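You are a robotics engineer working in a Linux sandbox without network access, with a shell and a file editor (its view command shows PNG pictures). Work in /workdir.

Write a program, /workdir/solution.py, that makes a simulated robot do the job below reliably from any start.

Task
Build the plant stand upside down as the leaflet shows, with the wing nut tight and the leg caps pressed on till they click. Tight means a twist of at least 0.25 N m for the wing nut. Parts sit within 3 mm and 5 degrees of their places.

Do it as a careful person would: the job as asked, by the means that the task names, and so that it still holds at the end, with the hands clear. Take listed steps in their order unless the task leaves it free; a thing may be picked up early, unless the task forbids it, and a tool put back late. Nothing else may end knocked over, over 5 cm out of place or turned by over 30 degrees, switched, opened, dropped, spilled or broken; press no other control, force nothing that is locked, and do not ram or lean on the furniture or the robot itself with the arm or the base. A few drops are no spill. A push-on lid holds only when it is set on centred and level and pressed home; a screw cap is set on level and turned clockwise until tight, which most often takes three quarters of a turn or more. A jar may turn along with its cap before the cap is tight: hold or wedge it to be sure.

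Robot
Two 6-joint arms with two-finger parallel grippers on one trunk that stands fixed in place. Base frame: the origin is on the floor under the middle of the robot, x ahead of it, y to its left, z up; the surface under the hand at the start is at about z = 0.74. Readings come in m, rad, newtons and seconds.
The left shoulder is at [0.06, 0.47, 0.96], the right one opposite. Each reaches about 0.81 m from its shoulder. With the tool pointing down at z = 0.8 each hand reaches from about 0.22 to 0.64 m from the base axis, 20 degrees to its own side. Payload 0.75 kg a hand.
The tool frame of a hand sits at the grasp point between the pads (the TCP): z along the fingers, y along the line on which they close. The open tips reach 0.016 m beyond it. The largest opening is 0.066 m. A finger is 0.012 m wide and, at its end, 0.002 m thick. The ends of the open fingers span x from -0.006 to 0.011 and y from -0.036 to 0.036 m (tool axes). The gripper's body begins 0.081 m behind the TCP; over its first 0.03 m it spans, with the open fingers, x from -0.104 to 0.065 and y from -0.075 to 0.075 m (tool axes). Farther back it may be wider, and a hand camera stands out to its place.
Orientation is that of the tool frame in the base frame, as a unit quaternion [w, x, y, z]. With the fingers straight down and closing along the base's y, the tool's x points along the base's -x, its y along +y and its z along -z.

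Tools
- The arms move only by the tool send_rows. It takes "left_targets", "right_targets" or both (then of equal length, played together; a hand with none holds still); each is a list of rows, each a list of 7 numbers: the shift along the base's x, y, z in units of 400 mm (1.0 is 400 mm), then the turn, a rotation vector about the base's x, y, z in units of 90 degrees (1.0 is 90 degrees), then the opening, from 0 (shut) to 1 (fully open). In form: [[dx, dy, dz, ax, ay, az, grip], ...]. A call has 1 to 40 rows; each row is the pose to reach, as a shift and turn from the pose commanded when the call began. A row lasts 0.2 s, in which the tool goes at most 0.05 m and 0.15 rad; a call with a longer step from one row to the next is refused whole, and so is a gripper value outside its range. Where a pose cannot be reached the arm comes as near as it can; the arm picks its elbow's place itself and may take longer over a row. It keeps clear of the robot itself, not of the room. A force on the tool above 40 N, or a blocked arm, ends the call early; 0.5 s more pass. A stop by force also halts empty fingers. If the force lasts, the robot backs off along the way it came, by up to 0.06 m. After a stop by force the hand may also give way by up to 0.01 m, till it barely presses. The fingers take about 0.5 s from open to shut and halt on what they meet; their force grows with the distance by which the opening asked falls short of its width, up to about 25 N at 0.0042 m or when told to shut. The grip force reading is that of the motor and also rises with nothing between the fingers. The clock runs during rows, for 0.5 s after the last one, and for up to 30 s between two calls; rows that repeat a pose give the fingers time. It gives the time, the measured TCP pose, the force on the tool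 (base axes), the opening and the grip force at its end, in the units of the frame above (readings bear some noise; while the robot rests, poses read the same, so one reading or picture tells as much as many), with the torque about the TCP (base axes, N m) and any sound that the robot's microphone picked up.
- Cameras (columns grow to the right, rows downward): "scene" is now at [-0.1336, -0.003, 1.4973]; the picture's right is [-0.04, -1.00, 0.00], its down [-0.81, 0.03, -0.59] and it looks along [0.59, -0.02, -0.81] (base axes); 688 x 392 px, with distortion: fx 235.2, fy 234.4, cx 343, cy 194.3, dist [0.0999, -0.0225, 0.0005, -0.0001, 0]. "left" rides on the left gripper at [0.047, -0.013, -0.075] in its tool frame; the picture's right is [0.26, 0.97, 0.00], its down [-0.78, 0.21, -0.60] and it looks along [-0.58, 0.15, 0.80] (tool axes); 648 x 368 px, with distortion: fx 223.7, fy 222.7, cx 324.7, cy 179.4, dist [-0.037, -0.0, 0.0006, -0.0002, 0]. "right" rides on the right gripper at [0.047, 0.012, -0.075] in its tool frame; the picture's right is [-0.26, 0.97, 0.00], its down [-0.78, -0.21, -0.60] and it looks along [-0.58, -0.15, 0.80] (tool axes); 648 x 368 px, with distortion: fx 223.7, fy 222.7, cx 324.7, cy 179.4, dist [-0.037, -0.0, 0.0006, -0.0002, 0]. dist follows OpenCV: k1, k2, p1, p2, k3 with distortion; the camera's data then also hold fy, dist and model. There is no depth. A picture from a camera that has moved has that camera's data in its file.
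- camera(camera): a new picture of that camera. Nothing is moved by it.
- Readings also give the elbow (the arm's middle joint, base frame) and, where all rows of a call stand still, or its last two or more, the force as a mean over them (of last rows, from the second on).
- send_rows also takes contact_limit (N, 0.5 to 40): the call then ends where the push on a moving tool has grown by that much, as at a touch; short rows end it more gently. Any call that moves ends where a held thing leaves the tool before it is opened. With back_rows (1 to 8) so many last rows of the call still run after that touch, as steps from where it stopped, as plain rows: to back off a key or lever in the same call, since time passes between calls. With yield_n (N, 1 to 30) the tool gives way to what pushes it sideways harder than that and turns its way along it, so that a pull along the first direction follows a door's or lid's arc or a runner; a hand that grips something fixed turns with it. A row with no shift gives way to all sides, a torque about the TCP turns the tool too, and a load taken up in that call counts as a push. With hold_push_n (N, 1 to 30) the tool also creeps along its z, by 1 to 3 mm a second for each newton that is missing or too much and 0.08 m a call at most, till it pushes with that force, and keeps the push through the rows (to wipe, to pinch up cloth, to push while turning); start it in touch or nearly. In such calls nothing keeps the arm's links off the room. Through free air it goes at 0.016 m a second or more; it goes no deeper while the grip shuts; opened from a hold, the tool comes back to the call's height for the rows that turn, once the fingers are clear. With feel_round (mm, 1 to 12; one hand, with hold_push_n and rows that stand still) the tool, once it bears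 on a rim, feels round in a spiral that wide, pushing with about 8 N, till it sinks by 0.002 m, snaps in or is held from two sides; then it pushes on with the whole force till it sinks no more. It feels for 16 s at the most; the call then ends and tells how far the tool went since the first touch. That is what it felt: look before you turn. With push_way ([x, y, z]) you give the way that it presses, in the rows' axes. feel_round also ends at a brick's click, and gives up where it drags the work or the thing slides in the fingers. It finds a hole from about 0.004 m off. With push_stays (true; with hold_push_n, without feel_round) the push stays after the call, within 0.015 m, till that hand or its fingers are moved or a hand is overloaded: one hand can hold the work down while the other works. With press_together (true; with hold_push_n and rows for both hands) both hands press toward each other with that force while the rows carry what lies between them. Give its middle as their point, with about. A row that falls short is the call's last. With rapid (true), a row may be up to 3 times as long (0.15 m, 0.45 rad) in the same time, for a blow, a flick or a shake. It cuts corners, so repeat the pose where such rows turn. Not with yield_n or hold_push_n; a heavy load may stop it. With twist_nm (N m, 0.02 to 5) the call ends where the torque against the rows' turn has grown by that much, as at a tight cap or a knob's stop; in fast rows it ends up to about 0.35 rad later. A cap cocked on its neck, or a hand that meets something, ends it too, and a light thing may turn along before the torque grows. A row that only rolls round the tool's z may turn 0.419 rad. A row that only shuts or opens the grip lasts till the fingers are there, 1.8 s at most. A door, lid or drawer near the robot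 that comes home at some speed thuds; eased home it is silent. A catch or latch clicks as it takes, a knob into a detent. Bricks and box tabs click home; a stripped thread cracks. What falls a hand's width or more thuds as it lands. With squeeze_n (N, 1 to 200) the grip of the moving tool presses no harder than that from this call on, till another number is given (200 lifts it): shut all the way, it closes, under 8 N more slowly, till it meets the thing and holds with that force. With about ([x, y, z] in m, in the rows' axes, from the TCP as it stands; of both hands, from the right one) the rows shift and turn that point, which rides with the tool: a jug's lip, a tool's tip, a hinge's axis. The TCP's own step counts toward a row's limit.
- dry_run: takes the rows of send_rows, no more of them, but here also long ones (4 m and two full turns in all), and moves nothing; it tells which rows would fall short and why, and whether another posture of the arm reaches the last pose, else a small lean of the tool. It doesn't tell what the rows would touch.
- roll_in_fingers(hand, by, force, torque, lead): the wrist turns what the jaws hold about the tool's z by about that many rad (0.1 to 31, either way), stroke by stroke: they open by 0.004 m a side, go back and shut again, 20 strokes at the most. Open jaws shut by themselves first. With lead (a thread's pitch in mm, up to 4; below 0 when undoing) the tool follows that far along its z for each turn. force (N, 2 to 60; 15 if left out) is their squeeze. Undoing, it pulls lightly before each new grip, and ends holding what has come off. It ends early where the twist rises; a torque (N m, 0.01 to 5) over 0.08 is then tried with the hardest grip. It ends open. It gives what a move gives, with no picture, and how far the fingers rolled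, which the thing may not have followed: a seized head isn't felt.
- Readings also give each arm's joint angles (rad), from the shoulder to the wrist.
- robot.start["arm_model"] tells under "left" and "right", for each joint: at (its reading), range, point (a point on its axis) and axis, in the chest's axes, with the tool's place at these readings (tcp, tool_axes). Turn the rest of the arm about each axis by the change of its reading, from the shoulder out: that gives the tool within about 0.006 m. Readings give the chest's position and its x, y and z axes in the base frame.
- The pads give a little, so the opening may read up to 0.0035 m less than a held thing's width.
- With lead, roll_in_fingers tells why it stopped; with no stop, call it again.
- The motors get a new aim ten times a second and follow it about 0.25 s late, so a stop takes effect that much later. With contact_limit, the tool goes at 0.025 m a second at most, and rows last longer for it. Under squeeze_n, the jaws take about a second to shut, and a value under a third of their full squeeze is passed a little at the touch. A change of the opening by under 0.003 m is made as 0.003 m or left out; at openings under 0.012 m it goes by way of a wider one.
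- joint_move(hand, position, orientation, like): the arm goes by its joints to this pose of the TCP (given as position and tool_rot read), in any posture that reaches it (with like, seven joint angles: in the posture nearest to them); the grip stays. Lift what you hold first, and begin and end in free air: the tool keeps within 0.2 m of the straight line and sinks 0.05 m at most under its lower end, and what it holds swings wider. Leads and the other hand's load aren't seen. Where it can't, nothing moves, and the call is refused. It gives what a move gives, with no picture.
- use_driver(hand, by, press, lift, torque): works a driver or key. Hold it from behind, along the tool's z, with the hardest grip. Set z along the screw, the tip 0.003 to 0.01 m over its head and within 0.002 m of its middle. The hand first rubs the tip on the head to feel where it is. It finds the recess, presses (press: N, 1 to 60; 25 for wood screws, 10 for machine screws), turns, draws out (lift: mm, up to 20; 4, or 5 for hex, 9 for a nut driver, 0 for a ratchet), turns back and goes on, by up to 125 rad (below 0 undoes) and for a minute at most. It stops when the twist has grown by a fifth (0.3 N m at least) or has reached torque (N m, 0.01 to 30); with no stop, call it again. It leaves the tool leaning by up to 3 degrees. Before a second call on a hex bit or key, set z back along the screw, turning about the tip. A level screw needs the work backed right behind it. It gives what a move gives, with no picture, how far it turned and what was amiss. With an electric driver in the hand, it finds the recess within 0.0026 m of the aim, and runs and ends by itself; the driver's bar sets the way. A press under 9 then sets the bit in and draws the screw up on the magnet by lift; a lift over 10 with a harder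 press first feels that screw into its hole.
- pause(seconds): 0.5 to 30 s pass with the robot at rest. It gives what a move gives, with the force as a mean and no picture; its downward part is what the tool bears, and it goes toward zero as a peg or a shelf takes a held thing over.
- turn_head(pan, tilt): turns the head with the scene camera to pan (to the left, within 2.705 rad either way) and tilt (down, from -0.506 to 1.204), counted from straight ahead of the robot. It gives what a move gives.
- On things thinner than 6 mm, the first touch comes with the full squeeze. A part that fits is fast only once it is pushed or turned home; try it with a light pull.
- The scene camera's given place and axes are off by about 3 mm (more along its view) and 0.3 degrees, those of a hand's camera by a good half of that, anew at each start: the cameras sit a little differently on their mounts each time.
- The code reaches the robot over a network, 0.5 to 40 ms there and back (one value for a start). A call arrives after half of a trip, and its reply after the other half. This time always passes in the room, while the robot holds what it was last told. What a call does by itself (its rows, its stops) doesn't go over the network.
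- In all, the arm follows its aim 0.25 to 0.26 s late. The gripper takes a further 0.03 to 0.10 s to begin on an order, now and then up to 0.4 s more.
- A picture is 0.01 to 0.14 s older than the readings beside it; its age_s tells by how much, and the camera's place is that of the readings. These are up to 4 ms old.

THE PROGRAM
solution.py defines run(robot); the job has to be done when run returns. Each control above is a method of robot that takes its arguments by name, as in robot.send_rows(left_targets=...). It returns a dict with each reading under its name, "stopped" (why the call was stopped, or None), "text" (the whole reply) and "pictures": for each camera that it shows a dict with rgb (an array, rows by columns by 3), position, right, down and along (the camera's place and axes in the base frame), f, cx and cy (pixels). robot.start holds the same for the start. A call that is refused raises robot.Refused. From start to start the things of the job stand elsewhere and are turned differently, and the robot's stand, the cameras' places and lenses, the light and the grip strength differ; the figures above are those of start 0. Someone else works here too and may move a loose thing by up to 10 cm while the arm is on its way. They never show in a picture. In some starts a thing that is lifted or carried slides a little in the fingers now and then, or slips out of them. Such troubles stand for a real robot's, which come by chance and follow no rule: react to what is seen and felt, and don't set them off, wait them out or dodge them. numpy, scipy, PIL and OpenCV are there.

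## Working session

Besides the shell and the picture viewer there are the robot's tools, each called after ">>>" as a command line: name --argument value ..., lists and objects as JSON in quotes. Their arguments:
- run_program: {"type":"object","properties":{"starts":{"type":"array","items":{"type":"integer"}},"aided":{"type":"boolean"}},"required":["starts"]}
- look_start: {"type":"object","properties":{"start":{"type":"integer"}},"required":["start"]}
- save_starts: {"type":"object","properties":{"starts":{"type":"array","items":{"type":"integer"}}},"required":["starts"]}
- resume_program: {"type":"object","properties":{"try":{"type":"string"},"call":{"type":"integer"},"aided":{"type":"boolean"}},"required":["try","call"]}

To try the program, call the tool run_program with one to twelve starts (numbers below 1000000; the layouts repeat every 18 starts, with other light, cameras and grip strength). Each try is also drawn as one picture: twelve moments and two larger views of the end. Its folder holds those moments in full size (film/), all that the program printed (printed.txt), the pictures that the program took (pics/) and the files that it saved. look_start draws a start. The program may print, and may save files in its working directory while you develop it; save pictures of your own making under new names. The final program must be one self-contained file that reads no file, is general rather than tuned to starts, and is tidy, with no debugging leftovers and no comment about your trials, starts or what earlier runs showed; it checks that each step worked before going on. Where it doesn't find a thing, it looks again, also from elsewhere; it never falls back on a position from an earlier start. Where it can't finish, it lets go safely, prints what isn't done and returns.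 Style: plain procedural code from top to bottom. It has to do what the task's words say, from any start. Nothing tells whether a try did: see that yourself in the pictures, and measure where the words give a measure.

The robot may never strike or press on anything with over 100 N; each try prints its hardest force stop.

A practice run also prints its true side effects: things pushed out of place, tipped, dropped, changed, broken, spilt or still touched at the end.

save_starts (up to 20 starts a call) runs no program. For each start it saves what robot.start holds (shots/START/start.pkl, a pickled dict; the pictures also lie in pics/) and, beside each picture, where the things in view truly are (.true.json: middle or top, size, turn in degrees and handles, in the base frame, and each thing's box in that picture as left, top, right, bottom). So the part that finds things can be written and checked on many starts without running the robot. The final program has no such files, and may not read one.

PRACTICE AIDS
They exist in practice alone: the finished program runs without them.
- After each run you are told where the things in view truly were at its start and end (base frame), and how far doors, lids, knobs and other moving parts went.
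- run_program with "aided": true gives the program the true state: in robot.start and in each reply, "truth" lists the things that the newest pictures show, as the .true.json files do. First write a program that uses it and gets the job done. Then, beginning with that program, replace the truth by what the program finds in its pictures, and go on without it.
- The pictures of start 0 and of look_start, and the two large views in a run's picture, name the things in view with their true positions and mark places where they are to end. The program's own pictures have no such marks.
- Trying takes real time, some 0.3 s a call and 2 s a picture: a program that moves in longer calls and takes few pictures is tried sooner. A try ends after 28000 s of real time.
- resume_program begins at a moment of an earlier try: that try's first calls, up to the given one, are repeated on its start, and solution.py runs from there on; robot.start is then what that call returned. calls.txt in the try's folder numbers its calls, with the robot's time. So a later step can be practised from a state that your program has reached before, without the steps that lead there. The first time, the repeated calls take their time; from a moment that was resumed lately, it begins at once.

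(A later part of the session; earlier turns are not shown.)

```bash
cd /workdir && cat src/p9_build.py
```

```text
# ---------------------------------------------------------------- setting a part on the stand
# A seat is a part's pose in the frame of the top. The entry is the height above its seat at
# which a part first meets the pins, the stud or the post.

DISC_SEAT, NUT_SEAT, CAP_SEAT = PLATE_THICK, PLATE_THICK + HUB_HEIGHT, POST_HEIGHT - 0.0143
ENTRY = dict(leg=PIN_HEIGHT, disc=STUD_HEIGHT - DISC_SEAT, nut=STUD_HEIGHT - NUT_SEAT, cap=POST_HEIGHT - CAP_SEAT)
FOCUS = dict(leg=np.array([0.038, 0.038, 0.0]), disc=np.zeros(3), nut=np.zeros(3), cap=np.zeros(3))


def sight_error(view, model, pose, others, focus):
    """How well a fit in this view would place the focus sideways."""
    points, _, normals = visible_edges(view, model, pose, others)
    slopes = edge_slopes(view, pose, points, normals)
    spread = np.linalg.inv(slopes.T @ slopes + trust(0.005, 0.005, 0.003, 0.02, 0.02, 0.05))
    effect = np.c_[np.eye(3), np.cross(np.eye(3), focus).T][:2]
    return np.sqrt(np.trace(effect @ spread @ effect.T))


def seat_costs(job, arm, kind, seats, grasps):
    """What it costs to bring a part to each seat with each grasp."""
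    top = job["top"]
    poses = (top["pose"] @ seats)[:, None] @ grasps
    blocks = [(top["model"]["boxes"], top["pose"]), TRUNK] + job["fixtures"]
    costs = hand_costs(arm, blocks, poses.reshape(-1, 4, 4), WIDTH[kind]).reshape(poses.shape[:2])
    costs[~reachable(arm, shifted(poses, UP * (ENTRY[kind] + 0.018)), 0.01)] = np.inf
    if kind == "leg":
        view = dict(arm["lens"], blind=finger_mask(arm["lens"], arm["mount"], WIDTH[kind]))
        for k, j in zip(*np.nonzero(np.isfinite(costs))):
            torque = gravity_torque(arm["hand"], backward(arm["hand"], poses[k, j]), burden_of(kind, grasps[j]))[1]
            leg, focus = inverse(grasps[j] @ arm["mount"]), place_of(seats[k], FOCUS[kind])
            stand = inverse(shifted(poses[k, j], UP * 0.016) @ arm["mount"]) @ top["pose"]
            error = np.hypot(sight_error(view, MODELS[kind], leg, (), FOCUS[kind]),
                             sight_error(view, top["model"], stand, [(MODELS[kind]["solids"], leg)], focus))
            lean = np.arccos(-grasps[j, 2, 2])
            costs[k, j] += error / 0.0004 + 1.2 * max(0, torque - SHOULDER_STRENGTH + 0.4) + 6 * max(0, lean - 0.2)
            note("   option", j % 4, round(PITCHES[j // 4], 2), "torque", round(torque, 1), "sight", mm(error), round(costs[k, j], 2)) if VERBOSE else 0  #D
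    return costs


def misfit(kind, place, pose):
    """Shift and turn of a part's focus away from its place."""
    focus = frame(np.eye(3), FOCUS[kind])
    return difference(place @ focus, pose @ focus)


def sight_seat(job, arm, seat, model):
    """Where the held part belongs, as the hand camera sees it now. Round parts may keep their turn."""
    view, kind = hand_view(job, arm), arm["load"]["kind"]
    if not check_hold(arm, view) or np.linalg.norm(arm["hold"][:3, 2] - arm["grasp"][2, :3]) > 0.22:
        raise Setback("the %s does not sit well in the fingers" % kind)
    place = see_again(job, view, job["top"], model) @ seat
    return place @ upright(0, 0, 0, yaw_of(inverse(place) @ held_pose(arm))) if kind in ("disc", "nut") else place


def align(job, arm, seat, model, offset):
    """Steer the held part to just above its entry; gives its place."""
    kind = arm["load"]["kind"]
    arm["burden"] = burden_of(kind, inverse(arm["hold"]))
    for look in range(8):
        place = shifted(sight_seat(job, arm, seat, model), offset)
        above = shifted(place, UP * (ENTRY[kind] + 0.004))
        error = misfit(kind, above, held_pose(arm))
        note("  align", look, mm(error)) if VERBOSE else 0  #D
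        if np.linalg.norm(error * (1, 1, 0.12, 0.012, 0.012, 0.05 if kind == "leg" else 0.015)) < 0.0006 + 0.0001 * look:
            note("  aligned", look, mm(error), "call", job["calls"])  #D
            return place
        goal, focus = above @ inverse(arm["hold"]), place_of(arm["hold"], FOCUS[kind])
        if look > 1:
            goal = nudged(tool_pose(arm), 0.65 * difference(tool_pose(arm), goal))
        if error[2] < -0.002:
            settle(job, arm, shifted(tool_pose(arm), -UP * error[2]), focus)
        settle(job, arm, goal, focus, 0.0005)
    raise Setback("the %s cannot be lined up with its place" % kind)


def bear_down(job, arm, goal, focus, push):
    """Move toward a goal while pushing down with this force."""
    mass, centre = burden_of(arm["load"]["kind"], inverse(arm["hold"]))
    arm["burden"] = (mass - push / 9.81, centre)
    steer(job, arm, goal, focus, free=False)


def sink(job, arm, place, height, hardest):
    """Lower the held part to this height over its place; where it sticks, push a little harder."""
    goal, focus, push = place @ inverse(arm["hold"]), place_of(arm["hold"], FOCUS[arm["load"]["kind"]]), 0
    now = (place_of(tool_pose(arm), focus) - place_of(goal, focus))[2]
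    trace = []  #D
    while now > height + 0.0007 and push <= hardest:
        bear_down(job, arm, shifted(goal, UP * max(now - 0.003, height - 0.0015)), focus, push)
        before, now = now, (place_of(tool_pose(arm), focus) - place_of(goal, focus))[2]
        trace.append("%d:%.1f" % (push, 1000 * now))  #D
        push = 0 if before - now > 0.0012 else push + 3
    note("  sink", *trace)  #D


def insert(job, arm, seat, model, depth):
    """Line the held part up and lower it till it is this deep in; if it lands on the rim, lift it and try again."""
    kind = arm["load"]["kind"]
    for trial in range(5):
        offset = 0.0007 * about(2, 2.1 * trial)[:, 0] * (trial > 1)
        place = align(job, arm, seat, model, offset)
        sink(job, arm, place, ENTRY[kind] - depth - 0.002, 6)
        place = sight_seat(job, arm, seat, model)
        error = misfit(kind, place, held_pose(arm))
        note("  in", mm(error))  #D
        if error[2] < ENTRY[kind] - depth and np.hypot(*error[:2]) < 0.0035 and np.hypot(*error[3:5]) < 0.06:
            return place
    raise Setback("the %s does not go on" % kind)


def bring(job, arm, kind, seats, grasps, more_costs=0):
    """Fetch a part and carry it over one of these seats, which is returned."""
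    costs = seat_costs(job, arm, kind, seats, grasps) + more_costs
    grasp = fetch(job, arm, kind, grasps, costs.min(0), job["top"]["pose"] @ seats[0])
    seat = seats[costs[:, grasp].argmin()]
    goal = shifted(job["top"]["pose"] @ seat, UP * (ENTRY[kind] + 0.017)) @ inverse(arm["hold"])
    note(" bring", arm["hand"], kind, "cost", round(costs[:, grasp].min(), 2), "torque", round(gravity_torque(arm["hand"], backward(arm["hand"], goal), arm["burden"])[1], 1), "r", round(np.linalg.norm((goal[:3, 3] - SHOULDER[arm["hand"]])[:2]), 3))  #D
    if kind != "leg" or apart(held_pose(arm), job["top"]["pose"] @ seat) > 0.015:
        travel(job, arm, goal)
    return seat


def build_in(job, thing, seat):
    job["things"] = [other for other in job["things"] if other is not thing]
    job["top"]["model"] = joined_model(job["top"]["model"], placed_model(thing["model"], seat))
    job["built"].append((thing["kind"], seat))


def inspect(job, arm, thing, seat):
    """Look how far the part that was let go is from its seat."""
    view, kind = hand_view(job, arm), thing["kind"]
    stand = see_again(job, view, job["top"])
    fit = max((fit_resting(job, view, thing, pose, 2) for pose in (stand @ seat, thing["pose"])), key=merit)
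    note(" inspect", kind, fit["count"], round(fit["share"], 2), mm(misfit(kind, stand @ seat, fit["pose"])), "call", job["calls"])  #D
    if not convincing(fit):
        thing["dropped"] = True
        lose(thing)
        raise Setback("the %s is not in its place" % kind)
    thing["pose"] = fit["pose"]
    return misfit(kind, stand @ seat, fit["pose"])


def confirm(job, arm, thing, seat):
    error = inspect(job, arm, thing, seat)
    if np.abs(error[:3]).max() > 0.0022 or np.hypot(*error[3:5]) > 0.045:
        raise Setback("the %s is not right down" % thing["kind"])
    build_in(job, thing, seat)


# ---------------------------------------------------------------- getting ready

def get_bearings(job):
    """Find the table and all parts afresh, and calibrate both arms."""
    view = scene_view(job)
    for thing in job["things"][1:]:
        thing.update({"pose": None, "seen before": False, "zone": []})
    find_table(job, view)
    find_fixtures(job, view)
    find_things(job, view, LARGE)
    find_missing(job, ["top"])
    for hand in HANDS:
        if not job[hand]["calibrated"]:
            calibrate_arm(job, job[hand])
    find_missing(job, LARGE + SMALL)


def share_out(top_pose):
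    """Hand, seat and reach for each corner: two to an arm, the right arm's and the farther one first."""
    reach = {hand: [np.linalg.norm(((top_pose @ seat)[:3, 3] - SHOULDER[hand])[:2]) for seat in SEATS] for hand in HANDS}
    order = np.argsort(np.subtract(reach["right"], reach["left"]))
    return [(hand, SEATS[k], reach[hand][k]) for hand, corners in (("right", order[:2]), ("left", order[2:]))
            for k in sorted(corners, key=lambda k: -reach[hand][k])]


def site_cost(job, pose, spare):
    """The longest reach to a corner, weighed against how far the top juts over the table's edge.
    The left hand has to be able to stand upright over the stud."""
    elbow = backward("left", frame(pointing_down(0), pose[:3, 3] + UP * 0.065))[2] - job["left"]["offsets"][2]
    jut = -inside_table(job, apply(pose, box_corners(MODELS["top"]["boxes"][0]))).min()
    if elbow < JOINT_LOW[2] + 0.04 + 10 * spare or jut > 0.057 - spare:
        return np.inf
    reach = max(0.53, *[reach for _, _, reach in share_out(pose)])
    return reach + 2 * max(0, reach - 0.575) + max(0, jut - 0.013)


def swept(way):
    """The room that the top takes along a way through these poses."""
    blocks = []
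    for start, end in zip(way, way[1:]):
        step = difference(start, end)
        count = 2 + int(apart(start, end) / 0.025 + abs(step[5]) / 0.12)
        blocks += [surroundings(nudged(start, step * share), TOP_HALF) for share in np.linspace(0, 1, count)]
    return blocks


def in_the_way(job, way):
    things = [thing for thing in job["things"][1:] if thing["pose"] is not None and thing["pose"][2, 3] < TABLE + 0.015]
    if not things:
        return []
    points = [apply(thing["pose"], np.resize(thing["model"]["points"], MODELS["leg"]["points"].shape)) for thing in things]
    gaps = clearance(swept(way), np.array(points))
    return [thing for thing, gap in zip(things, gaps) if gap < (0.01 if thing["kind"] == "leg" else 0.022)]


def way_through(start, places, turn):
    """Poses of the top along a way. The stud turns it only as it slides, so a long turn takes extra strokes to and fro."""
    while True:
        gone = np.cumsum(np.linalg.norm(np.diff([start[:3, 3]] + places, axis=0), axis=1)) + 1e-6
        if abs(turn) < 2 * gone[-1]:
            return [start] + [upright(*place, yaw_of(start) + turn * share) for place, share in zip(places, gone / gone[-1])]
        places = places + [places[-1] + (0.05, 0, 0), places[-1]]


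def best_way(job, immovable):
    """A straight or angled way for the top to a good site, with few things to clear off, and its cost. No way, if it may stay.
    The stud may spin in the fingers, so a turn is trusted less with every drag."""
    start = job["top"]["pose"]
    if job["built"] and site_cost(job, start, -0.006) < 0.8:
        return 0.0, None
    skew = (yaw_of(start) + np.pi / 4) % (np.pi / 2) - np.pi / 4
    turns = [0] if abs(skew) < 0.2 or job["built"] else [0, -skew]
    sites = [upright(x, y, start[2, 3], yaw_of(start) + turn)
             for x in np.arange(0.35, 0.52, 0.01) for y in np.arange(-0.08, 0.15, 0.01) for turn in turns]
    costs = np.array([site_cost(job, site, 0.012) + 0.05 * apart(site, start)
                      + 0.02 * 3 ** job["drags"] * abs(difference(site, start)[5]) for site in sites])
    best = site_cost(job, start, 0) - 0.022, None
    for k in np.argsort(costs)[:80]:
        here, there = start[:3, 3], sites[k][:3, 3]
        for bends in ([], [here + (there - here) * (1, 0, 0)], [here + (there - here) * (0, 1, 0)]):
            way, cost = way_through(start, bends + [there], difference(start, sites[k])[5]), costs[k] + 0.002 * len(bends)
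            if cost < best[0]:
                cost += sum(np.inf if any(thing is other for other in immovable) else 0.008 for thing in in_the_way(job, way))
                best = min(best, (cost, way), key=lambda option: option[0])
    return best


def place_top(job):
    """Draw the top by its stud to where both arms can work on it, best with a pad square behind the stud."""
    top, immovable = job["top"], []
    for _ in range(12):
        find_missing(job, ["top"])
        cost, way = best_way(job, immovable)
        if np.isinf(cost) and not immovable:
            raise Setback("there is no good place for the top")
        if np.isinf(cost):
            clear_round(job, owner(job, immovable[0]), immovable[0])
            immovable = []
            continue
        if way is None:
            return
        blockers = in_the_way(job, way)
        note("site", way[-1][:2, 3], len(way), round(site_cost(job, way[-1], 0.012), 3), "now", round(site_cost(job, top["pose"], 0), 3), [thing["kind"] for thing in blockers])  #D
        if blockers:
            if not any(put_aside(job, thing, swept(way) + [surroundings(way[-1], TOP_HALF + 0.04)]) for thing in blockers):
                immovable += blockers[:1]
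            continue
        strokes = np.diff(np.array(way)[:, :3, 3], axis=0)
        askew = np.abs((top["pose"] @ GRASPS["top"])[:, :3, 0] @ strokes.T).sum(1) / np.linalg.norm(strokes, axis=1).sum()
        costs = [pick_costs(job, job[hand], top, GRASPS["top"]) + askew * (0.6 + len(job["built"]))
                 + sum(hand_costs(job[hand], obstacles(job, [top]), pose @ GRASPS["top"], WIDTH["top"]) for pose in way[1:])
                 for hand in HANDS]
        if np.isinf(costs).all():
            clear_round(job, nearer_arm(job, top["pose"][:3, 3]), top)
            continue
        which, grasp = np.unravel_index(np.argmin(costs), np.shape(costs))
        arm = job[HANDS[which]]
        take_hold(job, arm, top, GRASPS["top"][grasp])
        job["drags"] += 1
        for pose in way[1:]:
            slide(job, arm, pose)
        let_go(job, arm)
        see_again(job, hand_view(job, arm), top)
    raise Setback("the top does not stay in its place")


def gather_parts(job):
    """While the top is still bare, move the parts that the growing stand would put out of reach."""
    for _ in range(8):
        take_stock(job, LARGE + SMALL)
        blocks = obstacles(job) + [(MODELS["leg"]["boxes"], job["top"]["pose"] @ seat) for seat in SEATS]
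        near = [thing for thing in job["things"][1:] if is_by_stand(job, thing, 0.12)]
        near = [thing for thing in near if np.isinf(pick_costs(job, owner(job, thing), thing, GRASPS[thing["kind"]], blocks)).all()
< truncated 8 characters >        and not (thing["kind"] == "cap" and owner(job, thing) is job["left"] and thing["pose"][1, 3] < 0)]
        if not near:
            return
        if not put_aside(job, near[0], by_stand(job, 0.01 if near[0]["kind"] == "leg" else 0.06)):
            clear_round(job, owner(job, near[0]), near[0])


def share_caps(job):
    """Give the left arm two caps while the bare top can serve to pass them over."""
    left, grasps = job["left"], GRASPS["cap"][np.abs(GRASPS["cap"][:, 2, 2]) > 0.999]
    for _ in range(8):
        take_stock(job, ["top", "cap"])
        caps = sorted(loose(job, "cap"), key=lambda cap: reach_to(left, cap))[:2]
        far = [cap for cap in caps if pick_costs(job, left, cap, GRASPS["cap"]).min() > 0.8 and reach_to(left, cap) > 0.55]
        beyond = job["top"]["pose"][1, 3] + TOP_HALF
        near = [cap for cap in caps if is_by_stand(job, cap, 0.06) or (reach_to(left, cap) > 0.55 and cap["pose"][1, 3] < beyond)]
        if far:
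            if not relocate(job, job["right"], far[0], left, GRASPS["cap"][np.abs(GRASPS["cap"][:, 2, 2]) > 0.98]):
                make_ready(job, job["right"], far[0], grasps)
        elif near:
            if not relocate(job, left, near[0], left, grasps, by_stand(job, 0.05)):
                make_ready(job, left, near[0], grasps)
        else:
            return
    raise Setback("the caps cannot be shared out")


# ---------------------------------------------------------------- the steps of the leaflet

def next_corner(job, kind):
    """The arm and the leg's seat at the next corner that lacks a part of this kind."""
    done = [seat for built, seat in job["built"] if built == kind]
    return next((job[hand], seat) for hand, seat, _ in share_out(job["top"]["pose"])
                if all(apart(seat, other) > 0.01 for other in done))


def fit_leg(job):
    place_top(job)
    arm, seat = next_corner(job, "leg")
    bring(job, arm, "leg", seat[None], GRASPS["leg"])
    leg = arm["load"]
    sink(job, arm, insert(job, arm, seat, None, 0.003), 0, 6)
    let_go(job, arm)
    confirm(job, arm, leg, seat)


def fit_disc(job):
    place_top(job)
    arm, grasps = job["left"], GRASPS["disc"][np.abs(GRASPS["disc"][:, 2, 2]) > 0.95]
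    seat = bring(job, arm, "disc", upright(0, 0, DISC_SEAT, ALL_ROUND), grasps)
    disc = arm["load"]
    sink(job, arm, insert(job, arm, seat, None, 0.004), 0, 6)
    let_go(job, arm)
    confirm(job, arm, disc, upright(0, 0, DISC_SEAT))


def roll(job, arm, angle):
    """Turn the wrist alone to this angle. The nut shifts a little in the fingers, which may stop the call."""
    try:
        send_aims(job, arm, [np.r_[arm["aim"][:5], angle]])
    except Setback:
        note("  roll stopped", arm["opening"])  #D
        if arm["opening"] < 0.012:
            raise


def start_nut(job, arm):
    """Set the nut on the stud, give it nearly a turn, and try with a light pull whether the thread has taken."""
    seats = upright(0, 0, NUT_SEAT, np.arange(48) * np.pi / 24)
    rolls = backward("left", (job["top"]["pose"] @ seats)[:, None] @ SCREWING_GRASPS)[..., 5] - arm["offsets"][5]
    seat = bring(job, arm, "nut", seats, SCREWING_GRASPS, np.abs(rolls + 2.7))
    for trial in range(4):
        sink(job, arm, align(job, arm, seat, None, 0.0007 * about(2, 2.1 * trial)[:, 0] * (trial > 0)), ENTRY["nut"] - 0.001, 3)
        arm["burden"] = (-0.25, TIP)
        follow(job, arm, [true_joints(arm)], free=False)
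        for _ in range(3):
            if arm["joints"][5] < 2.7:
                roll(job, arm, 2.9)
        height, arm["burden"] = tool_pose(arm)[2, 3], (0.25, TIP)
        steer(job, arm, shifted(tool_pose(arm), UP * 0.003), TIP, free=False)
        note("  pull", mm(tool_pose(arm)[2, 3] - height), "op", arm["opening"])  #D
        if not holding(arm) and arm["opening"] < 0.012:
            raise Setback("the nut has slipped")
        if tool_pose(arm)[2, 3] < height + 0.0025:
            arm["load"].update(pose=levelled(held_pose(arm), TABLE + TOP_THICK + STUD_HEIGHT - 0.001), threaded=True)
            arm.update(load=None, burden=NO_BURDEN)
            follow(job, arm, [true_joints(arm)], free=False)
            return
        raise_load(job, arm, 0.006)
        roll(job, arm, -2.7)
    raise Setback("the thread does not take")


def sight_nut(job, arm, nut):
    """The nut's pose on the stud and its height over its seat."""
    view = hand_view(job, arm)
    stand, back = see_again(job, view, job["top"]), inverse(view["pose"])
    prior, others = trust(0.0003, 0.0003, 0.002, 0.005, 0.005, 0.3), neighbours(job, view, nut)
    for height in [(inverse(job["top"]["pose"]) @ nut["pose"])[2, 3], *np.linspace(NUT_SEAT + 0.002, STUD_HEIGHT, 3)]:
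        trials = sweep(view, nut["model"], stand @ upright(0, 0, np.clip(height, NUT_SEAT, STUD_HEIGHT)), 0.003, ALL_ROUND / 2)[:3]
        trials = [upright(0, 0, height + more, yaw_of(inverse(stand) @ trial)) for trial in trials for more in (0.001, -0.002)]
        fit = max((refine(view, nut["model"], back @ stand @ trial, prior, others) for trial in trials), key=merit)
        note("  nut", fit["count"], round(fit["share"], 2), mm((inverse(stand) @ view["pose"] @ fit["pose"])[:3, 3] - UP * NUT_SEAT), end=" ")  #D
        if convincing(fit):
            on_stand = inverse(stand) @ view["pose"] @ fit["pose"]
            nut.update(pose=job["top"]["pose"] @ on_stand, threaded=True)
            return stand @ on_stand, on_stand[2, 3] - NUT_SEAT
    nut.update(threaded=False, dropped=True)
    lose(nut)
    raise Setback("the nut is not to be seen on the stud")


def look_at_stud(job, arm, nut):
    """A nut that was lost near the stud may well sit on it."""
    if nut["pose"] is None:
        nut["pose"] = job["top"]["pose"] @ upright(0, 0, STUD_HEIGHT, job["chance"].random() * np.pi)
    set_opening(job, arm, FULL_OPENING)
    travel(job, arm, backed(min(nut["pose"] @ SCREWING_GRASPS, key=lambda pose: abs(backward("left", pose)[5])), 0.02))
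    try:
        sight_nut(job, arm, nut)
    except Setback:
        if nut["pose"] is not None:
            raise


def fit_nut(job):
    """Run the nut down in half turns, the last ones in small steps, till the wrist feels it tight."""
    arm, nut = job["left"], next(thing for thing in job["things"] if thing["kind"] == "nut")
    find_missing(job, ["top"])
    if nut["threaded"] or (nut["pose"] is None and np.linalg.norm((nut["last place"] - job["top"]["pose"][:3, 3])[:2]) < 0.02):
        look_at_stud(job, arm, nut)
    if not nut["threaded"]:
        start_nut(job, arm)
    for _ in range(24):
        set_opening(job, arm, FULL_OPENING)
        if arm["joints"][5] > 0:
            roll(job, arm, -0.5)
        seen, height = sight_nut(job, arm, nut)
        goals = seen @ SCREWING_GRASPS
        rolls = backward("left", goals)[:, 5] - arm["offsets"][5]
        first = np.argmin(rolls + 10 * (rolls < -2.9))
        goal = goals[first] @ frame(np.eye(3), (-0.0008, 0, -0.001))
        roll(job, arm, rolls[first])
        if np.linalg.norm((goal - tool_pose(arm))[:3, 3]) > 0.008:
            glide(job, arm, goal)
        settle(job, arm, goal, TIP * (0, 0, 1), 0.0007)
        set_opening(job, arm, 0)
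        note("q5", round(arm["joints"][5], 2), "op", arm["opening"], end=" ")  #D
        while 0.012 < arm["opening"] < 0.026 and arm["aim"][5] < 2.85 and arm["twist"] < 0.5:
            roll(job, arm, min(2.9, arm["aim"][5] + (np.clip((0.53 - arm["twist"]) / 1.6, 0.05, 0.3) if height < 0.002 else 6)))
            note("%.2f/%.2f/%.1f" % (arm["joints"][5], arm["twist"], 1000 * arm["opening"]), end=" ") if arm["twist"] > 0.14 or height > 0.002 else 0  #D
        note()  #D
        if arm["twist"] >= 0.5:
            follow(job, arm, [true_joints(arm)], free=False)
            set_opening(job, arm, FULL_OPENING)
            if sight_nut(job, arm, nut)[1] < 0.0015:
                glide(job, arm, backed(tool_pose(arm), HOVER))
                build_in(job, nut, inverse(job["top"]["pose"]) @ nut["pose"])
                return
    raise Setback("the nut does not get tight")


def press(job, arm, pushes):
    """Push straight down, harder and harder, till the click is heard."""
    for push in pushes:
        if "snap" not in job["heard"]:
            arm["burden"] = (-push / 9.81, TIP)
            steer(job, arm, shifted(tool_pose(arm), -UP * 0.002), TIP, free=False)
            note("  press", push, mm(place_of(tool_pose(arm), TIP)), arm["force"], job["heard"])  #D


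def press_with_tips(job, arm, cap):
    """Press a cap that sits loose on its post with the shut fingertips."""
    axes = tool_pose(arm)[:3, :3]
    goal = frame(axes, place_of(cap["pose"], UP * CAP_HEIGHT) - axes @ TIP)
    set_opening(job, arm, 0.008)
    glide(job, arm, shifted(goal, UP * 0.005))
    settle(job, arm, shifted(goal, UP * 0.005))
    press(job, arm, (3, 3, 6, 10, 15, 20, 24, 28, 32))
    arm["burden"] = NO_BURDEN
    glide(job, arm, backed(tool_pose(arm), HOVER))


def fit_cap(job):
    find_missing(job, ["top"])
    arm, corner = next_corner(job, "cap")
    model = joined_model(job["top"]["model"], dict(placed_model(MODELS["leg"], corner), solids=[], boxes=[]))
    seat = bring(job, arm, "cap", corner @ upright(0, 0, CAP_SEAT, QUARTERS), GRASPS["cap"])
    cap, job["heard"] = arm["load"], ""
    try:
        sink(job, arm, insert(job, arm, seat, model, 0.004), 0, 3)
        press(job, arm, (10, 15, 20, 24, 28))
        let_go(job, arm)
        if "snap" not in job["heard"]:
            inspect(job, arm, cap, seat)
            press_with_tips(job, arm, cap)
    except Setback:
        if "snap" not in job["heard"]:
            raise
        arm["load"] = None
    error = inspect(job, arm, cap, seat) if "snap" not in job["heard"] else np.zeros(6)
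    note("  cap", mm(inspect(job, arm, cap, seat)))  #D
    if np.abs(error[:3]).max() > 0.001:
        raise Setback("the cap has not clicked")
    build_in(job, cap, seat)


# ---------------------------------------------------------------- the whole job

def put_back(job, arm):
    """Set down what the hand holds, on a free spot if there is one. A cap may have been the wrong way up."""
    thing = arm["load"]
    thing["dropped"] |= thing["kind"] == "cap"
    if thing is job["top"] or lowest_of(thing, held_pose(arm)) < TABLE + 0.004:
        return let_go(job, arm)
    raise_load(job, arm, 0.015)
    thing["pose"] = held_pose(arm)
    rest = np.eye(4) if tilt_of(thing["pose"]) < 0.8 else shifted(thing["pose"], -UP * lowest_of(thing, thing["pose"]))
    grasps = np.array([inverse(arm["hold"]), arm["grasp"]])
    plan = choose_spot(job, arm, thing, grasps, np.array([0, 2]), rest, arm, grasps[:0], by_stand(job))
    if plan and not arm["stuck"]:
        arm["stuck"] = True
        set_down(job, arm, plan[1])
    else:
        sink(job, arm, shifted(thing["pose"], UP * (TABLE - lowest_of(thing, thing["pose"]))), 0, 6)
        let_go(job, arm)
        thing["dropped"] = True
    arm["stuck"] = False


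def on_axis(job, pose, seats):
    """Whether a thing stands upright on the axis of one of these seats."""
    top = job["top"]["pose"]
    return top is not None and tilt_of(pose) < 0.15 and any(apart(pose, top @ seat) < 0.005 for seat in seats)


def look_below(job, arm):
    """What has slipped out may lie right below the fingers, on its seat even; if not, it has to be looked for."""
    thing, pose, kind = arm["load"], held_pose(arm), arm["load"]["kind"]
    thing.update(dropped=thing is not job["top"], pose=pose)
    lose(thing)
    arm.update(load=None, burden=NO_BURDEN, stuck=False)
    open_and_leave(job, arm)
    view = hand_view(job, arm)
    fit = max((fit_resting(job, view, thing, shifted(pose, -UP * fall), 3) for fall in np.arange(0, 0.04, 0.006)), key=merit)
    note("  below", fit["count"], round(fit["share"], 2), mm(difference(pose, fit["pose"])))  #D
    seated = on_axis(job, fit["pose"], SEATS if kind in ("leg", "cap") else [np.eye(4)])
    landed = kind != "cap" and lowest_of(thing, fit["pose"]) < support_height(job, fit["pose"][:3, 3]) + 0.015
    if convincing(fit) and (seated or landed):
        thing.update(pose=at_rest(job, thing, fit["pose"]), dropped=kind not in ("top", "cap"), threaded=kind == "nut" and seated)


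def free_hands(job):
    """After a setback: set down what is still held, and note what has slipped out."""
    for hand in HANDS:
        arm = job[hand]
        if arm["load"] and holding(arm):
            put_back(job, arm)
        elif arm["load"]:
            look_below(job, arm)
        elif arm["grip"] == 0:
            arm["burden"] = NO_BURDEN
            open_and_leave(job, arm)


def attempt(job, step):
    """Take a step up to eight times; gives what stood in its way the last time, or None."""
    trouble = None
    for _ in range(8):
        note("==", step.__name__, "call", job["calls"], "t", round(time.process_time())); keep_state(job, step)  #D
        try:
            free_hands(job)
            step(job)
            return None
        except (Setback, job["robot"].Refused) as setback:
            trouble = setback
            note("SETBACK", setback, "call", job["calls"]); TROUBLES.append("%s %d: %s" % (step.__name__, job["calls"], setback))  #D
    return trouble


def withdraw(job):
    free_hands(job)
    for hand in HANDS:
        park(job, job[hand])


def begin(robot):
    kinds = ["top"] + 4 * ["leg"] + ["disc", "nut"] + 4 * ["cap"]
    things = [{"kind": kind, "model": MODELS[kind], "pose": None, "last place": np.array([0.4, 0.0, TABLE]),
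               "seen before": False, "zone": [], "dropped": False, "threaded": False} for kind in kinds]
    job = dict(robot=robot, things=things, top=things[0], built=[], table=None, fixtures=[], heard="", drags=0,
               chance=np.random.default_rng(0))
    for hand in HANDS:
        job[hand] = dict(hand=hand, offsets=np.zeros(6), bias=np.zeros((2, 6)), mount=CAMERA_MOUNT[hand], calibrated=False,
                         parked=False, stuck=False, bumps=[], grip=1.0, width=0.0, load=None, burden=NO_BURDEN)
    take_readings(job, robot.start)
    for hand in HANDS:
        calibrate_mount(job[hand], robot.start["pictures"][hand])
        take_charge(job, job[hand])
    return job


STEPS = ([("finding the parts", get_bearings), ("placing the top", place_top), ("gathering the parts", gather_parts),
          ("sharing out the caps", share_caps)]
         + [("leg %d" % number, fit_leg) for number in (1, 2, 3, 4)] + [("the disc", fit_disc), ("the wing nut", fit_nut)]
         + [("cap %d" % number, fit_cap) for number in (1, 2, 3, 4)])


def run(robot):
    job = begin(robot)
    robot.turn_head(pan=0.0, tilt=0.95)
    job["calls"] += 1  #D
    for k, (_, step) in enumerate(STEPS):
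        trouble = attempt(job, step)
        if trouble:
            print("Stopped, because %s. Not done: %s." % (trouble, ", ".join(name for name, _ in STEPS[k:])))
            break
    else:
        print("The stand is built.")
    attempt(job, withdraw)
```

```bash
cd /workdir && cat src/p3_vision.py && cat v/cs.py && cat ed.py
```

```text
# ---------------------------------------------------------------- fitting models to pictures

def colour_step(change):
    grey = change.mean(-1)
    return np.sqrt(grey ** 2 + 3 * ((change - grey[..., None]) ** 2).sum(-1))


def make_view(picture, pose=None):
    """A picture with its lens, the camera's pose, and the pixels that show nothing of use."""
    if pose is None:
        axes = np.array([picture["right"], picture["down"], picture["along"]]).T
        pose = frame(Rotation.from_matrix(axes).as_matrix(), picture["position"])
    image = cv2.GaussianBlur(np.asarray(picture["rgb"], np.float32), (0, 0), 0.6)
    return dict(image=image, grain=np.median(colour_step(np.diff(image[::4], axis=1))), pose=pose,
                focal=np.array([picture["f"], picture["fy"]]), centre=np.array([picture["cx"], picture["cy"]]),
                dist=np.array(picture["dist"], float), blind=np.zeros(image.shape[:2], bool))


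def project(view, points):
    depth = np.maximum(points[..., 2], 1e-3)
    x, y = points[..., 0] / depth, points[..., 1] / depth
    k1, k2, p1, p2 = view["dist"][:4]
    r2 = np.minimum(x * x + y * y, 3.5)
    gain = 1 + k1 * r2 + k2 * r2 * r2
    bent = np.stack([x * gain + 2 * p1 * x * y + p2 * (r2 + 2 * x * x), y * gain + p1 * (r2 + 2 * y * y) + 2 * p2 * x * y], -1)
    return bent * view["focal"] + view["centre"]


def sample(image, pixels):
    flat = pixels.reshape(-1, 2).astype(np.float32)
    padded = np.vstack([flat, np.zeros((-len(flat) % 512, 2), np.float32)]).reshape(-1, 512, 2)
    values = cv2.remap(image, padded, None, cv2.INTER_LINEAR, borderMode=cv2.BORDER_REPLICATE)
    return values.reshape((-1,) + image.shape[2:])[:len(flat)].reshape(pixels.shape[:-1] + image.shape[2:])


def outline_mask(view, point_sets):
    """The pixels inside the convex outline of any of these sets of points (camera frame)."""
    mask = np.zeros(view["blind"].shape, np.uint8)
    for points in point_sets:
        corners = np.clip(project(view, points) * 8, -16000, 16000).astype(np.int32)
        cv2.fillConvexPoly(mask, cv2.convexHull(corners), 1, shift=3)
    return mask


def finger_mask(view, mount, opening):
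    pieces = both_fingers(FINGER_BLADE, opening) + both_fingers(FINGER_KNUCKLE, opening)
    mask = outline_mask(view, [apply(inverse(mount), piece) for piece in pieces])
    return cv2.dilate(mask, np.ones((7, 7), np.uint8)) > 0


def edge_places(edges, eye):
    """Where the edges appear from the eye: rods and bevels show their outline. Also which of them are
    distinct: a broad bevel before a face seen nearly edge on is too easily taken for its far edge."""
    side = np.cross(edges[:, 3:6], eye - edges[:, :3])
    side /= np.linalg.norm(side, axis=1)[:, None] + 1e-12
    outward = edges[:, 7:]
    across = (side * outward).sum(1)
    way = np.where((np.abs(across) < 0.707)[:, None], outward, side * np.sign(across)[:, None])
    distinct = (edges[:, 6] < 0.0015) | (np.abs(across) < 0.5) | (np.abs(across) >= 0.707)
    return edges[:, :3] + np.where(outward.any(1)[:, None], way, side) * edges[:, 6:7], distinct


def hidden(points, eye, solids, shrink=0.0006):
    covered = np.zeros(len(points), bool)
    for planes in solids:
        rate = (eye - points) @ planes[:, :3].T
        rate[np.abs(rate) < 1e-12] = 1e-12
        meet = (planes[:, 3] - shrink - points @ planes[:, :3].T) / rate
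        covered |= np.maximum(np.where(rate < 0, meet, 0).max(1), 0) < np.minimum(np.where(rate > 0, meet, 1).min(1), 1)
    return covered


def in_sight(view, points, others):
    """Which points (camera frame) are in the picture and behind neither a finger nor another thing."""
    pixels = project(view, points)
    height, width = view["blind"].shape
    seen = (points[:, 2] > 0.02) & np.all((pixels > 2) & (pixels < (width - 3, height - 3)), axis=1)
    seen[seen] = ~view["blind"][pixels[seen, 1].astype(int), pixels[seen, 0].astype(int)]
    for solids, pose in others:
        back = inverse(pose)
        seen[seen] = ~hidden(apply(back, points[seen]), back[:3, 3], solids, -0.001)
    return seen


def visible_edges(view, model, pose, others=()):
    """Model points, pixels and picture normals of the edges in sight; poses are in the camera frame."""
    eye = inverse(pose)[:3, 3]
    points, distinct = edge_places(model["edges"], eye)
    seen = distinct & in_sight(view, apply(pose, points), others)
    seen[seen] = ~hidden(points[seen], eye, model["solids"])
    points, ways = points[seen], model["edges"][seen, 3:6]
    placed = apply(pose, points)
    pixels = project(view, placed)
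    along = project(view, apply(pose, points + 1e-4 * ways)) - pixels
    length = np.linalg.norm(along, axis=1)
    keep = length > 0.25e-4 * view["focal"][0] / placed[:, 2]
    return points[keep], pixels[keep], along[keep][:, ::-1] * [-1, 1] / length[keep, None]


def nearest_edges(view, pixels, normals, spread):
    """Offset and strength of the likeliest edge along each normal."""
    reach = 2 * int(2 * spread + 1) + 2
    steps = np.arange(-reach, reach + 1) * 0.5
    sideways = np.array([-1.0, 0.0, 1.0])[:, None] * (normals[:, None, None, ::-1] * [1, -1])
    colours = sample(view["image"], pixels[:, None, None] + steps[:, None, None] * normals[:, None, None] + sideways).mean(2)
    strength = (colour_step(colours[:, 2:] - colours[:, :-2]) - view["grain"]) / (colours.mean((1, 2))[:, None] * 0.5 + 20)
    before, here, after = strength[:, :-2], strength[:, 1:-1], strength[:, 2:]
    peak = (here > before) & (here >= after) & (here > 0.015)
    offset = np.where(peak, steps[2:-2] + 0.25 * (before - after) / np.minimum(before - 2 * here + after, -1e-9), 0)
    strength = np.where(peak, here, 0)
    best = np.arange(len(pixels)), (np.minimum(strength, 0.6) * np.exp(-0.5 * (offset / spread) ** 2)).argmax(1)
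    return offset[best], strength[best]


def edge_slopes(view, pose, points, normals):
    """How each edge moves in the picture with a nudge of the pose."""
    placed = apply(pose, points)
    pixels = project(view, placed)
    shift = np.stack([((project(view, placed + 1e-5 * pose[:3, k]) - pixels) * normals).sum(1) / 1e-5 for k in range(3)], 1)
    return np.c_[shift, np.cross(points, shift)]


WIDE, NARROW = (6, 4, 2.5, 1.5, 1, 1), (1.5, 1, 1)


def trust(*spreads):
    return np.diag(1 / np.array(spreads, float) ** 2)


def refine(view, model, pose, prior, others=(), spreads=WIDE):
    """Pull a model's pose (camera frame) onto the edges within these spreads (pixels); the prior holds it back."""
    expected = pose
    for spread in spreads:
        points, pixels, normals = visible_edges(view, model, pose, others)
        if len(points) < 8:
            return dict(pose=expected, count=0, share=0.0)
        offset, strength = nearest_edges(view, pixels, normals, spread)
        slopes = edge_slopes(view, pose, points, normals)
        pull, step = prior @ difference(expected, pose), np.zeros(6)
        for width in (2 * spread, spread, 0.6 * spread, 0.6 * spread):
            weights = np.minimum(strength / 0.2, 1) / (1 + ((offset - slopes @ step) / width) ** 2) ** 2 / max(0.5, spread / 4) ** 2
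            weight = slopes.T @ (slopes * weights[:, None])
            step = np.linalg.solve(weight + prior, slopes.T @ (weights * offset) - pull)
        pose = nudged(pose, step)
    met = (np.abs(offset - slopes @ step) < 1) & (strength > 0.025)
    return dict(pose=pose, count=int(met.sum()), share=met.mean())


def edge_maps(view, blur):
    """Blurred edge strength of the picture, one map for each of eight directions."""
    if blur not in view:
        grey = view["image"].mean(2)
        layers = np.dstack([grey, (view["image"] - grey[..., None]) * 1.73])
        dx, dy = cv2.Sobel(layers, cv2.CV_32F, 1, 0) / 8, cv2.Sobel(layers, cv2.CV_32F, 0, 1) / 8
        xx, xy, yy = (dx * dx).sum(2), (dx * dy).sum(2), (dy * dy).sum(2)
        angle = 0.5 * np.arctan2(2 * xy, xx - yy)
        strength = np.clip((np.sqrt(xx + yy) / (cv2.GaussianBlur(grey, (0, 0), 2) * 0.5 + 20) - 0.03) / 0.2, 0, 1)
        strength[view["blind"]] = 0
        maps = [(strength * np.cos(angle - k * np.pi / 8) ** 8).astype(np.float32) for k in range(8)]
        maps = [blur * cv2.GaussianBlur(layer, (0, 0), blur) for layer in maps]
        maps = np.array([layer - 0.7 * cv2.GaussianBlur(layer, (0, 0), 3 * blur + 3) for layer in maps])
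        maps[:, view["blind"]] = maps[:, [0, -1]] = maps[:, :, [0, -1]] = 0
        view[blur] = maps
    return view[blur]


def sweep(view, model, pose, span, yaws, blur=2):
    """Slide and turn a model over the table round a pose; gives the poses that meet most edges, best first."""
    maps, back = edge_maps(view, blur), inverse(view["pose"])
    step = 1.3 * blur * np.linalg.norm(pose[:3, 3] - view["pose"][:3, 3]) / view["focal"][0]
    line = np.arange(-np.ceil(span / step), np.ceil(span / step) + 1) * step
    shifts = np.stack(np.meshgrid(line, line, [0]), -1).reshape(-1, 3)
    edges, found = model["edges"][::max(1, len(model["edges"]) // 200)], []
    for yaw in yaws:
        trial = turned(pose, yaw, model["middle"])
        seen = back @ trial
        eye = inverse(seen)[:3, 3]
        points, distinct = edge_places(edges, eye)
        free = distinct & ~hidden(points, eye, model["solids"])
        placed = apply(seen, points[free])
        along = project(view, apply(seen, points[free] + 1e-4 * edges[free, 3:6])) - project(view, placed)
        direction = np.round(np.arctan2(along[:, 0], -along[:, 1]) / (np.pi / 8)).astype(int) % 8
        pixels = np.rint(project(view, placed + (shifts @ back[:3, :3].T)[:, None]))
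        pixels = np.clip(pixels, 0, (maps.shape[2] - 1, maps.shape[1] - 1)).astype(int)
        scores = maps[direction, pixels[..., 1], pixels[..., 0]].sum(1) / max(1, free.sum())
        found.append((scores.max(), shifted(trial, shifts[scores.argmax()])))
    return [trial for _, trial in sorted(found, key=lambda entry: -entry[0])]


import glob,re,numpy as np
H=[];B=[]
for d in sorted(glob.glob('runs/03[0-5]_start*')+glob.glob('runs/028_start*')):
    try: N=[l for l in open(d+'/notes.txt').read().splitlines() if l.strip()!='TEXT']
    except: continue
    step='';last=None;ins=None
    for k,l in enumerate(N):
        if '== ' in l: step=l.split('== ')[1].split()[0]; done=False
        if 'hold cap' in l:
            v=[float(x) for x in re.findall(r'-?\d+\.\d*',l.split('[')[1])]
            if abs(v[4])>60 or np.hypot(v[0],v[2])>3: B.append(d[5:]+' '+step+l)
        if step=='fit_cap':
            if l.startswith('  in '): ins=float(re.findall(r'-?\d+\.\d*',l)[2])
            if l.startswith('  sink'): last=l
            if (l.startswith('  press') or 'snap' in l) and not done:
                done=True; p=[x for x in N[k:k+9] if x.startswith('  press')]
                H.append(((float(last.split(':')[-1]) if ':' in last else ins),ins,d[5:],last,p[-1].split()[1] if p else 0, p[0][10:32] if p else ''))
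print(len(H),np.percentile([h[0] for h in H],[50,90,95,99]))
for h in sorted(H)[-14:]: print(h)
print(*B,sep='\n')
def sub(p,old,new,cnt=1):
    s=open(p).read(); assert old in s,(p,old[:60]); open(p,'w').write(s.replace(old,new,cnt))
def between(p,a,b,new):
    s=open(p).read(); i=s.index(a); j=s.index(b,i) if b else len(s); open(p,'w').write(s[:i]+new+s[j:])
P1,P2,P3,P4,P5,P6,P7,P8,P9=['src/'+n+'.py' for n in('p1_geometry','p2_models','p3_vision','p4_motion','p5_ways','p6_look','p7_survey','p8_handle','p9_build')]
```

```bash
cd /workdir && grep -n "cap" runs/035_start241/notes.txt | tail -60; grep -h "hold cap" runs/03[45]_start*/notes.txt | wc -l
```

```text
21:  found cap [ 0.628 -0.169  0.74 ] 23 tilt 0.0 at 0.39 94 0.97
22:  found cap [ 0.545 -0.275  0.74 ] -22 tilt 0.0 at 0.31 73 0.9
23:  found cap [ 0.528 -0.162  0.74 ] 41 tilt 0.0 at 0.36 69 0.96
30:  found cap [ 0.285 -0.491  0.74 ] -39 tilt 0.0 at 0.33 86 0.87
55:== share_caps call 162 t 20
56: relocate right cap to [ 0.316 -0.076  0.74 ]
57: took right cap [ 0.528 -0.162  0.74 ] lean 0.0 op 0.0223 [ 0.6 -0.6  0.2] call 175
58: relocate right cap to [0.341 0.118 0.76 ]
59: took right cap [ 0.629 -0.17   0.74 ] lean 0.45 op 0.0221 [ 0.5  0.5 -0.2] call 199
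60: relocate left cap to [0.456 0.316 0.74 ]
61: took left cap [0.344 0.116 0.76 ] lean 0.0 op 0.0221 [-0.2  0.6 -0.2] call 217
62: relocate left cap to [0.512 0.344 0.74 ]
63: took left cap [ 0.317 -0.077  0.74 ] lean 0.15 op 0.0221 [-0.7 -0.3 -0.6] call 239
124:  nut 115 0.86 [-0.1 -0.4  1.4] == fit_cap call 566 t 48
125: took right cap [ 0.285 -0.493  0.74 ] lean 0.15 op 0.0221 [ 0.3  0.1 -0.3] call 574
126:  hold cap 34 0.94 [   5.1   -0.5   -7.1   -0.1 -205.4   -5.7]
127: bring right cap cost 0.23 torque 5.5 r 0.57
128:  hold cap 39 0.98 [-1.2 -0.   4.2 -2.5 12.   0.6]
139: inspect cap 29 0.53 [ -0.5  -1.9 -15.2 -14.5 -14.6  -8.1] call 599
140:SETBACK the cap is not in its place call 599
141:== fit_cap call 599 t 49
143:  found cap [0.539 0.051 0.74 ] 29 tilt 0.0 at 0.27 96 0.96
144:SETBACK the cap cannot be reached call 603
145:== fit_cap call 603 t 52
146:  found cap [0.535 0.057 0.751] 34 tilt 1.57 at 0.25 107 0.81
147:SETBACK the cap cannot be reached call 608
148:== fit_cap call 608 t 54
149:  found cap [0.536 0.057 0.751] 31 tilt 1.56 at 0.24 100 0.98
150:SETBACK the cap cannot be reached call 610
151:== fit_cap call 610 t 56
152:  found cap [0.537 0.057 0.751] 31 tilt 1.56 at 0.25 90 0.88
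153:SETBACK the cap cannot be reached call 612
154:== fit_cap call 612 t 58
155:  found cap [0.536 0.057 0.751] 30 tilt 1.56 at 0.25 93 0.91
156:SETBACK the cap cannot be reached call 614
157:== fit_cap call 614 t 59
158:  found cap [0.536 0.057 0.751] 31 tilt 1.56 at 0.25 89 0.87
159:SETBACK the cap cannot be reached call 616
160:== fit_cap call 616 t 61
161:  found cap [0.536 0.057 0.751] 31 tilt 1.56 at 0.25 93 0.91
162:SETBACK the cap cannot be reached call 618
18
```

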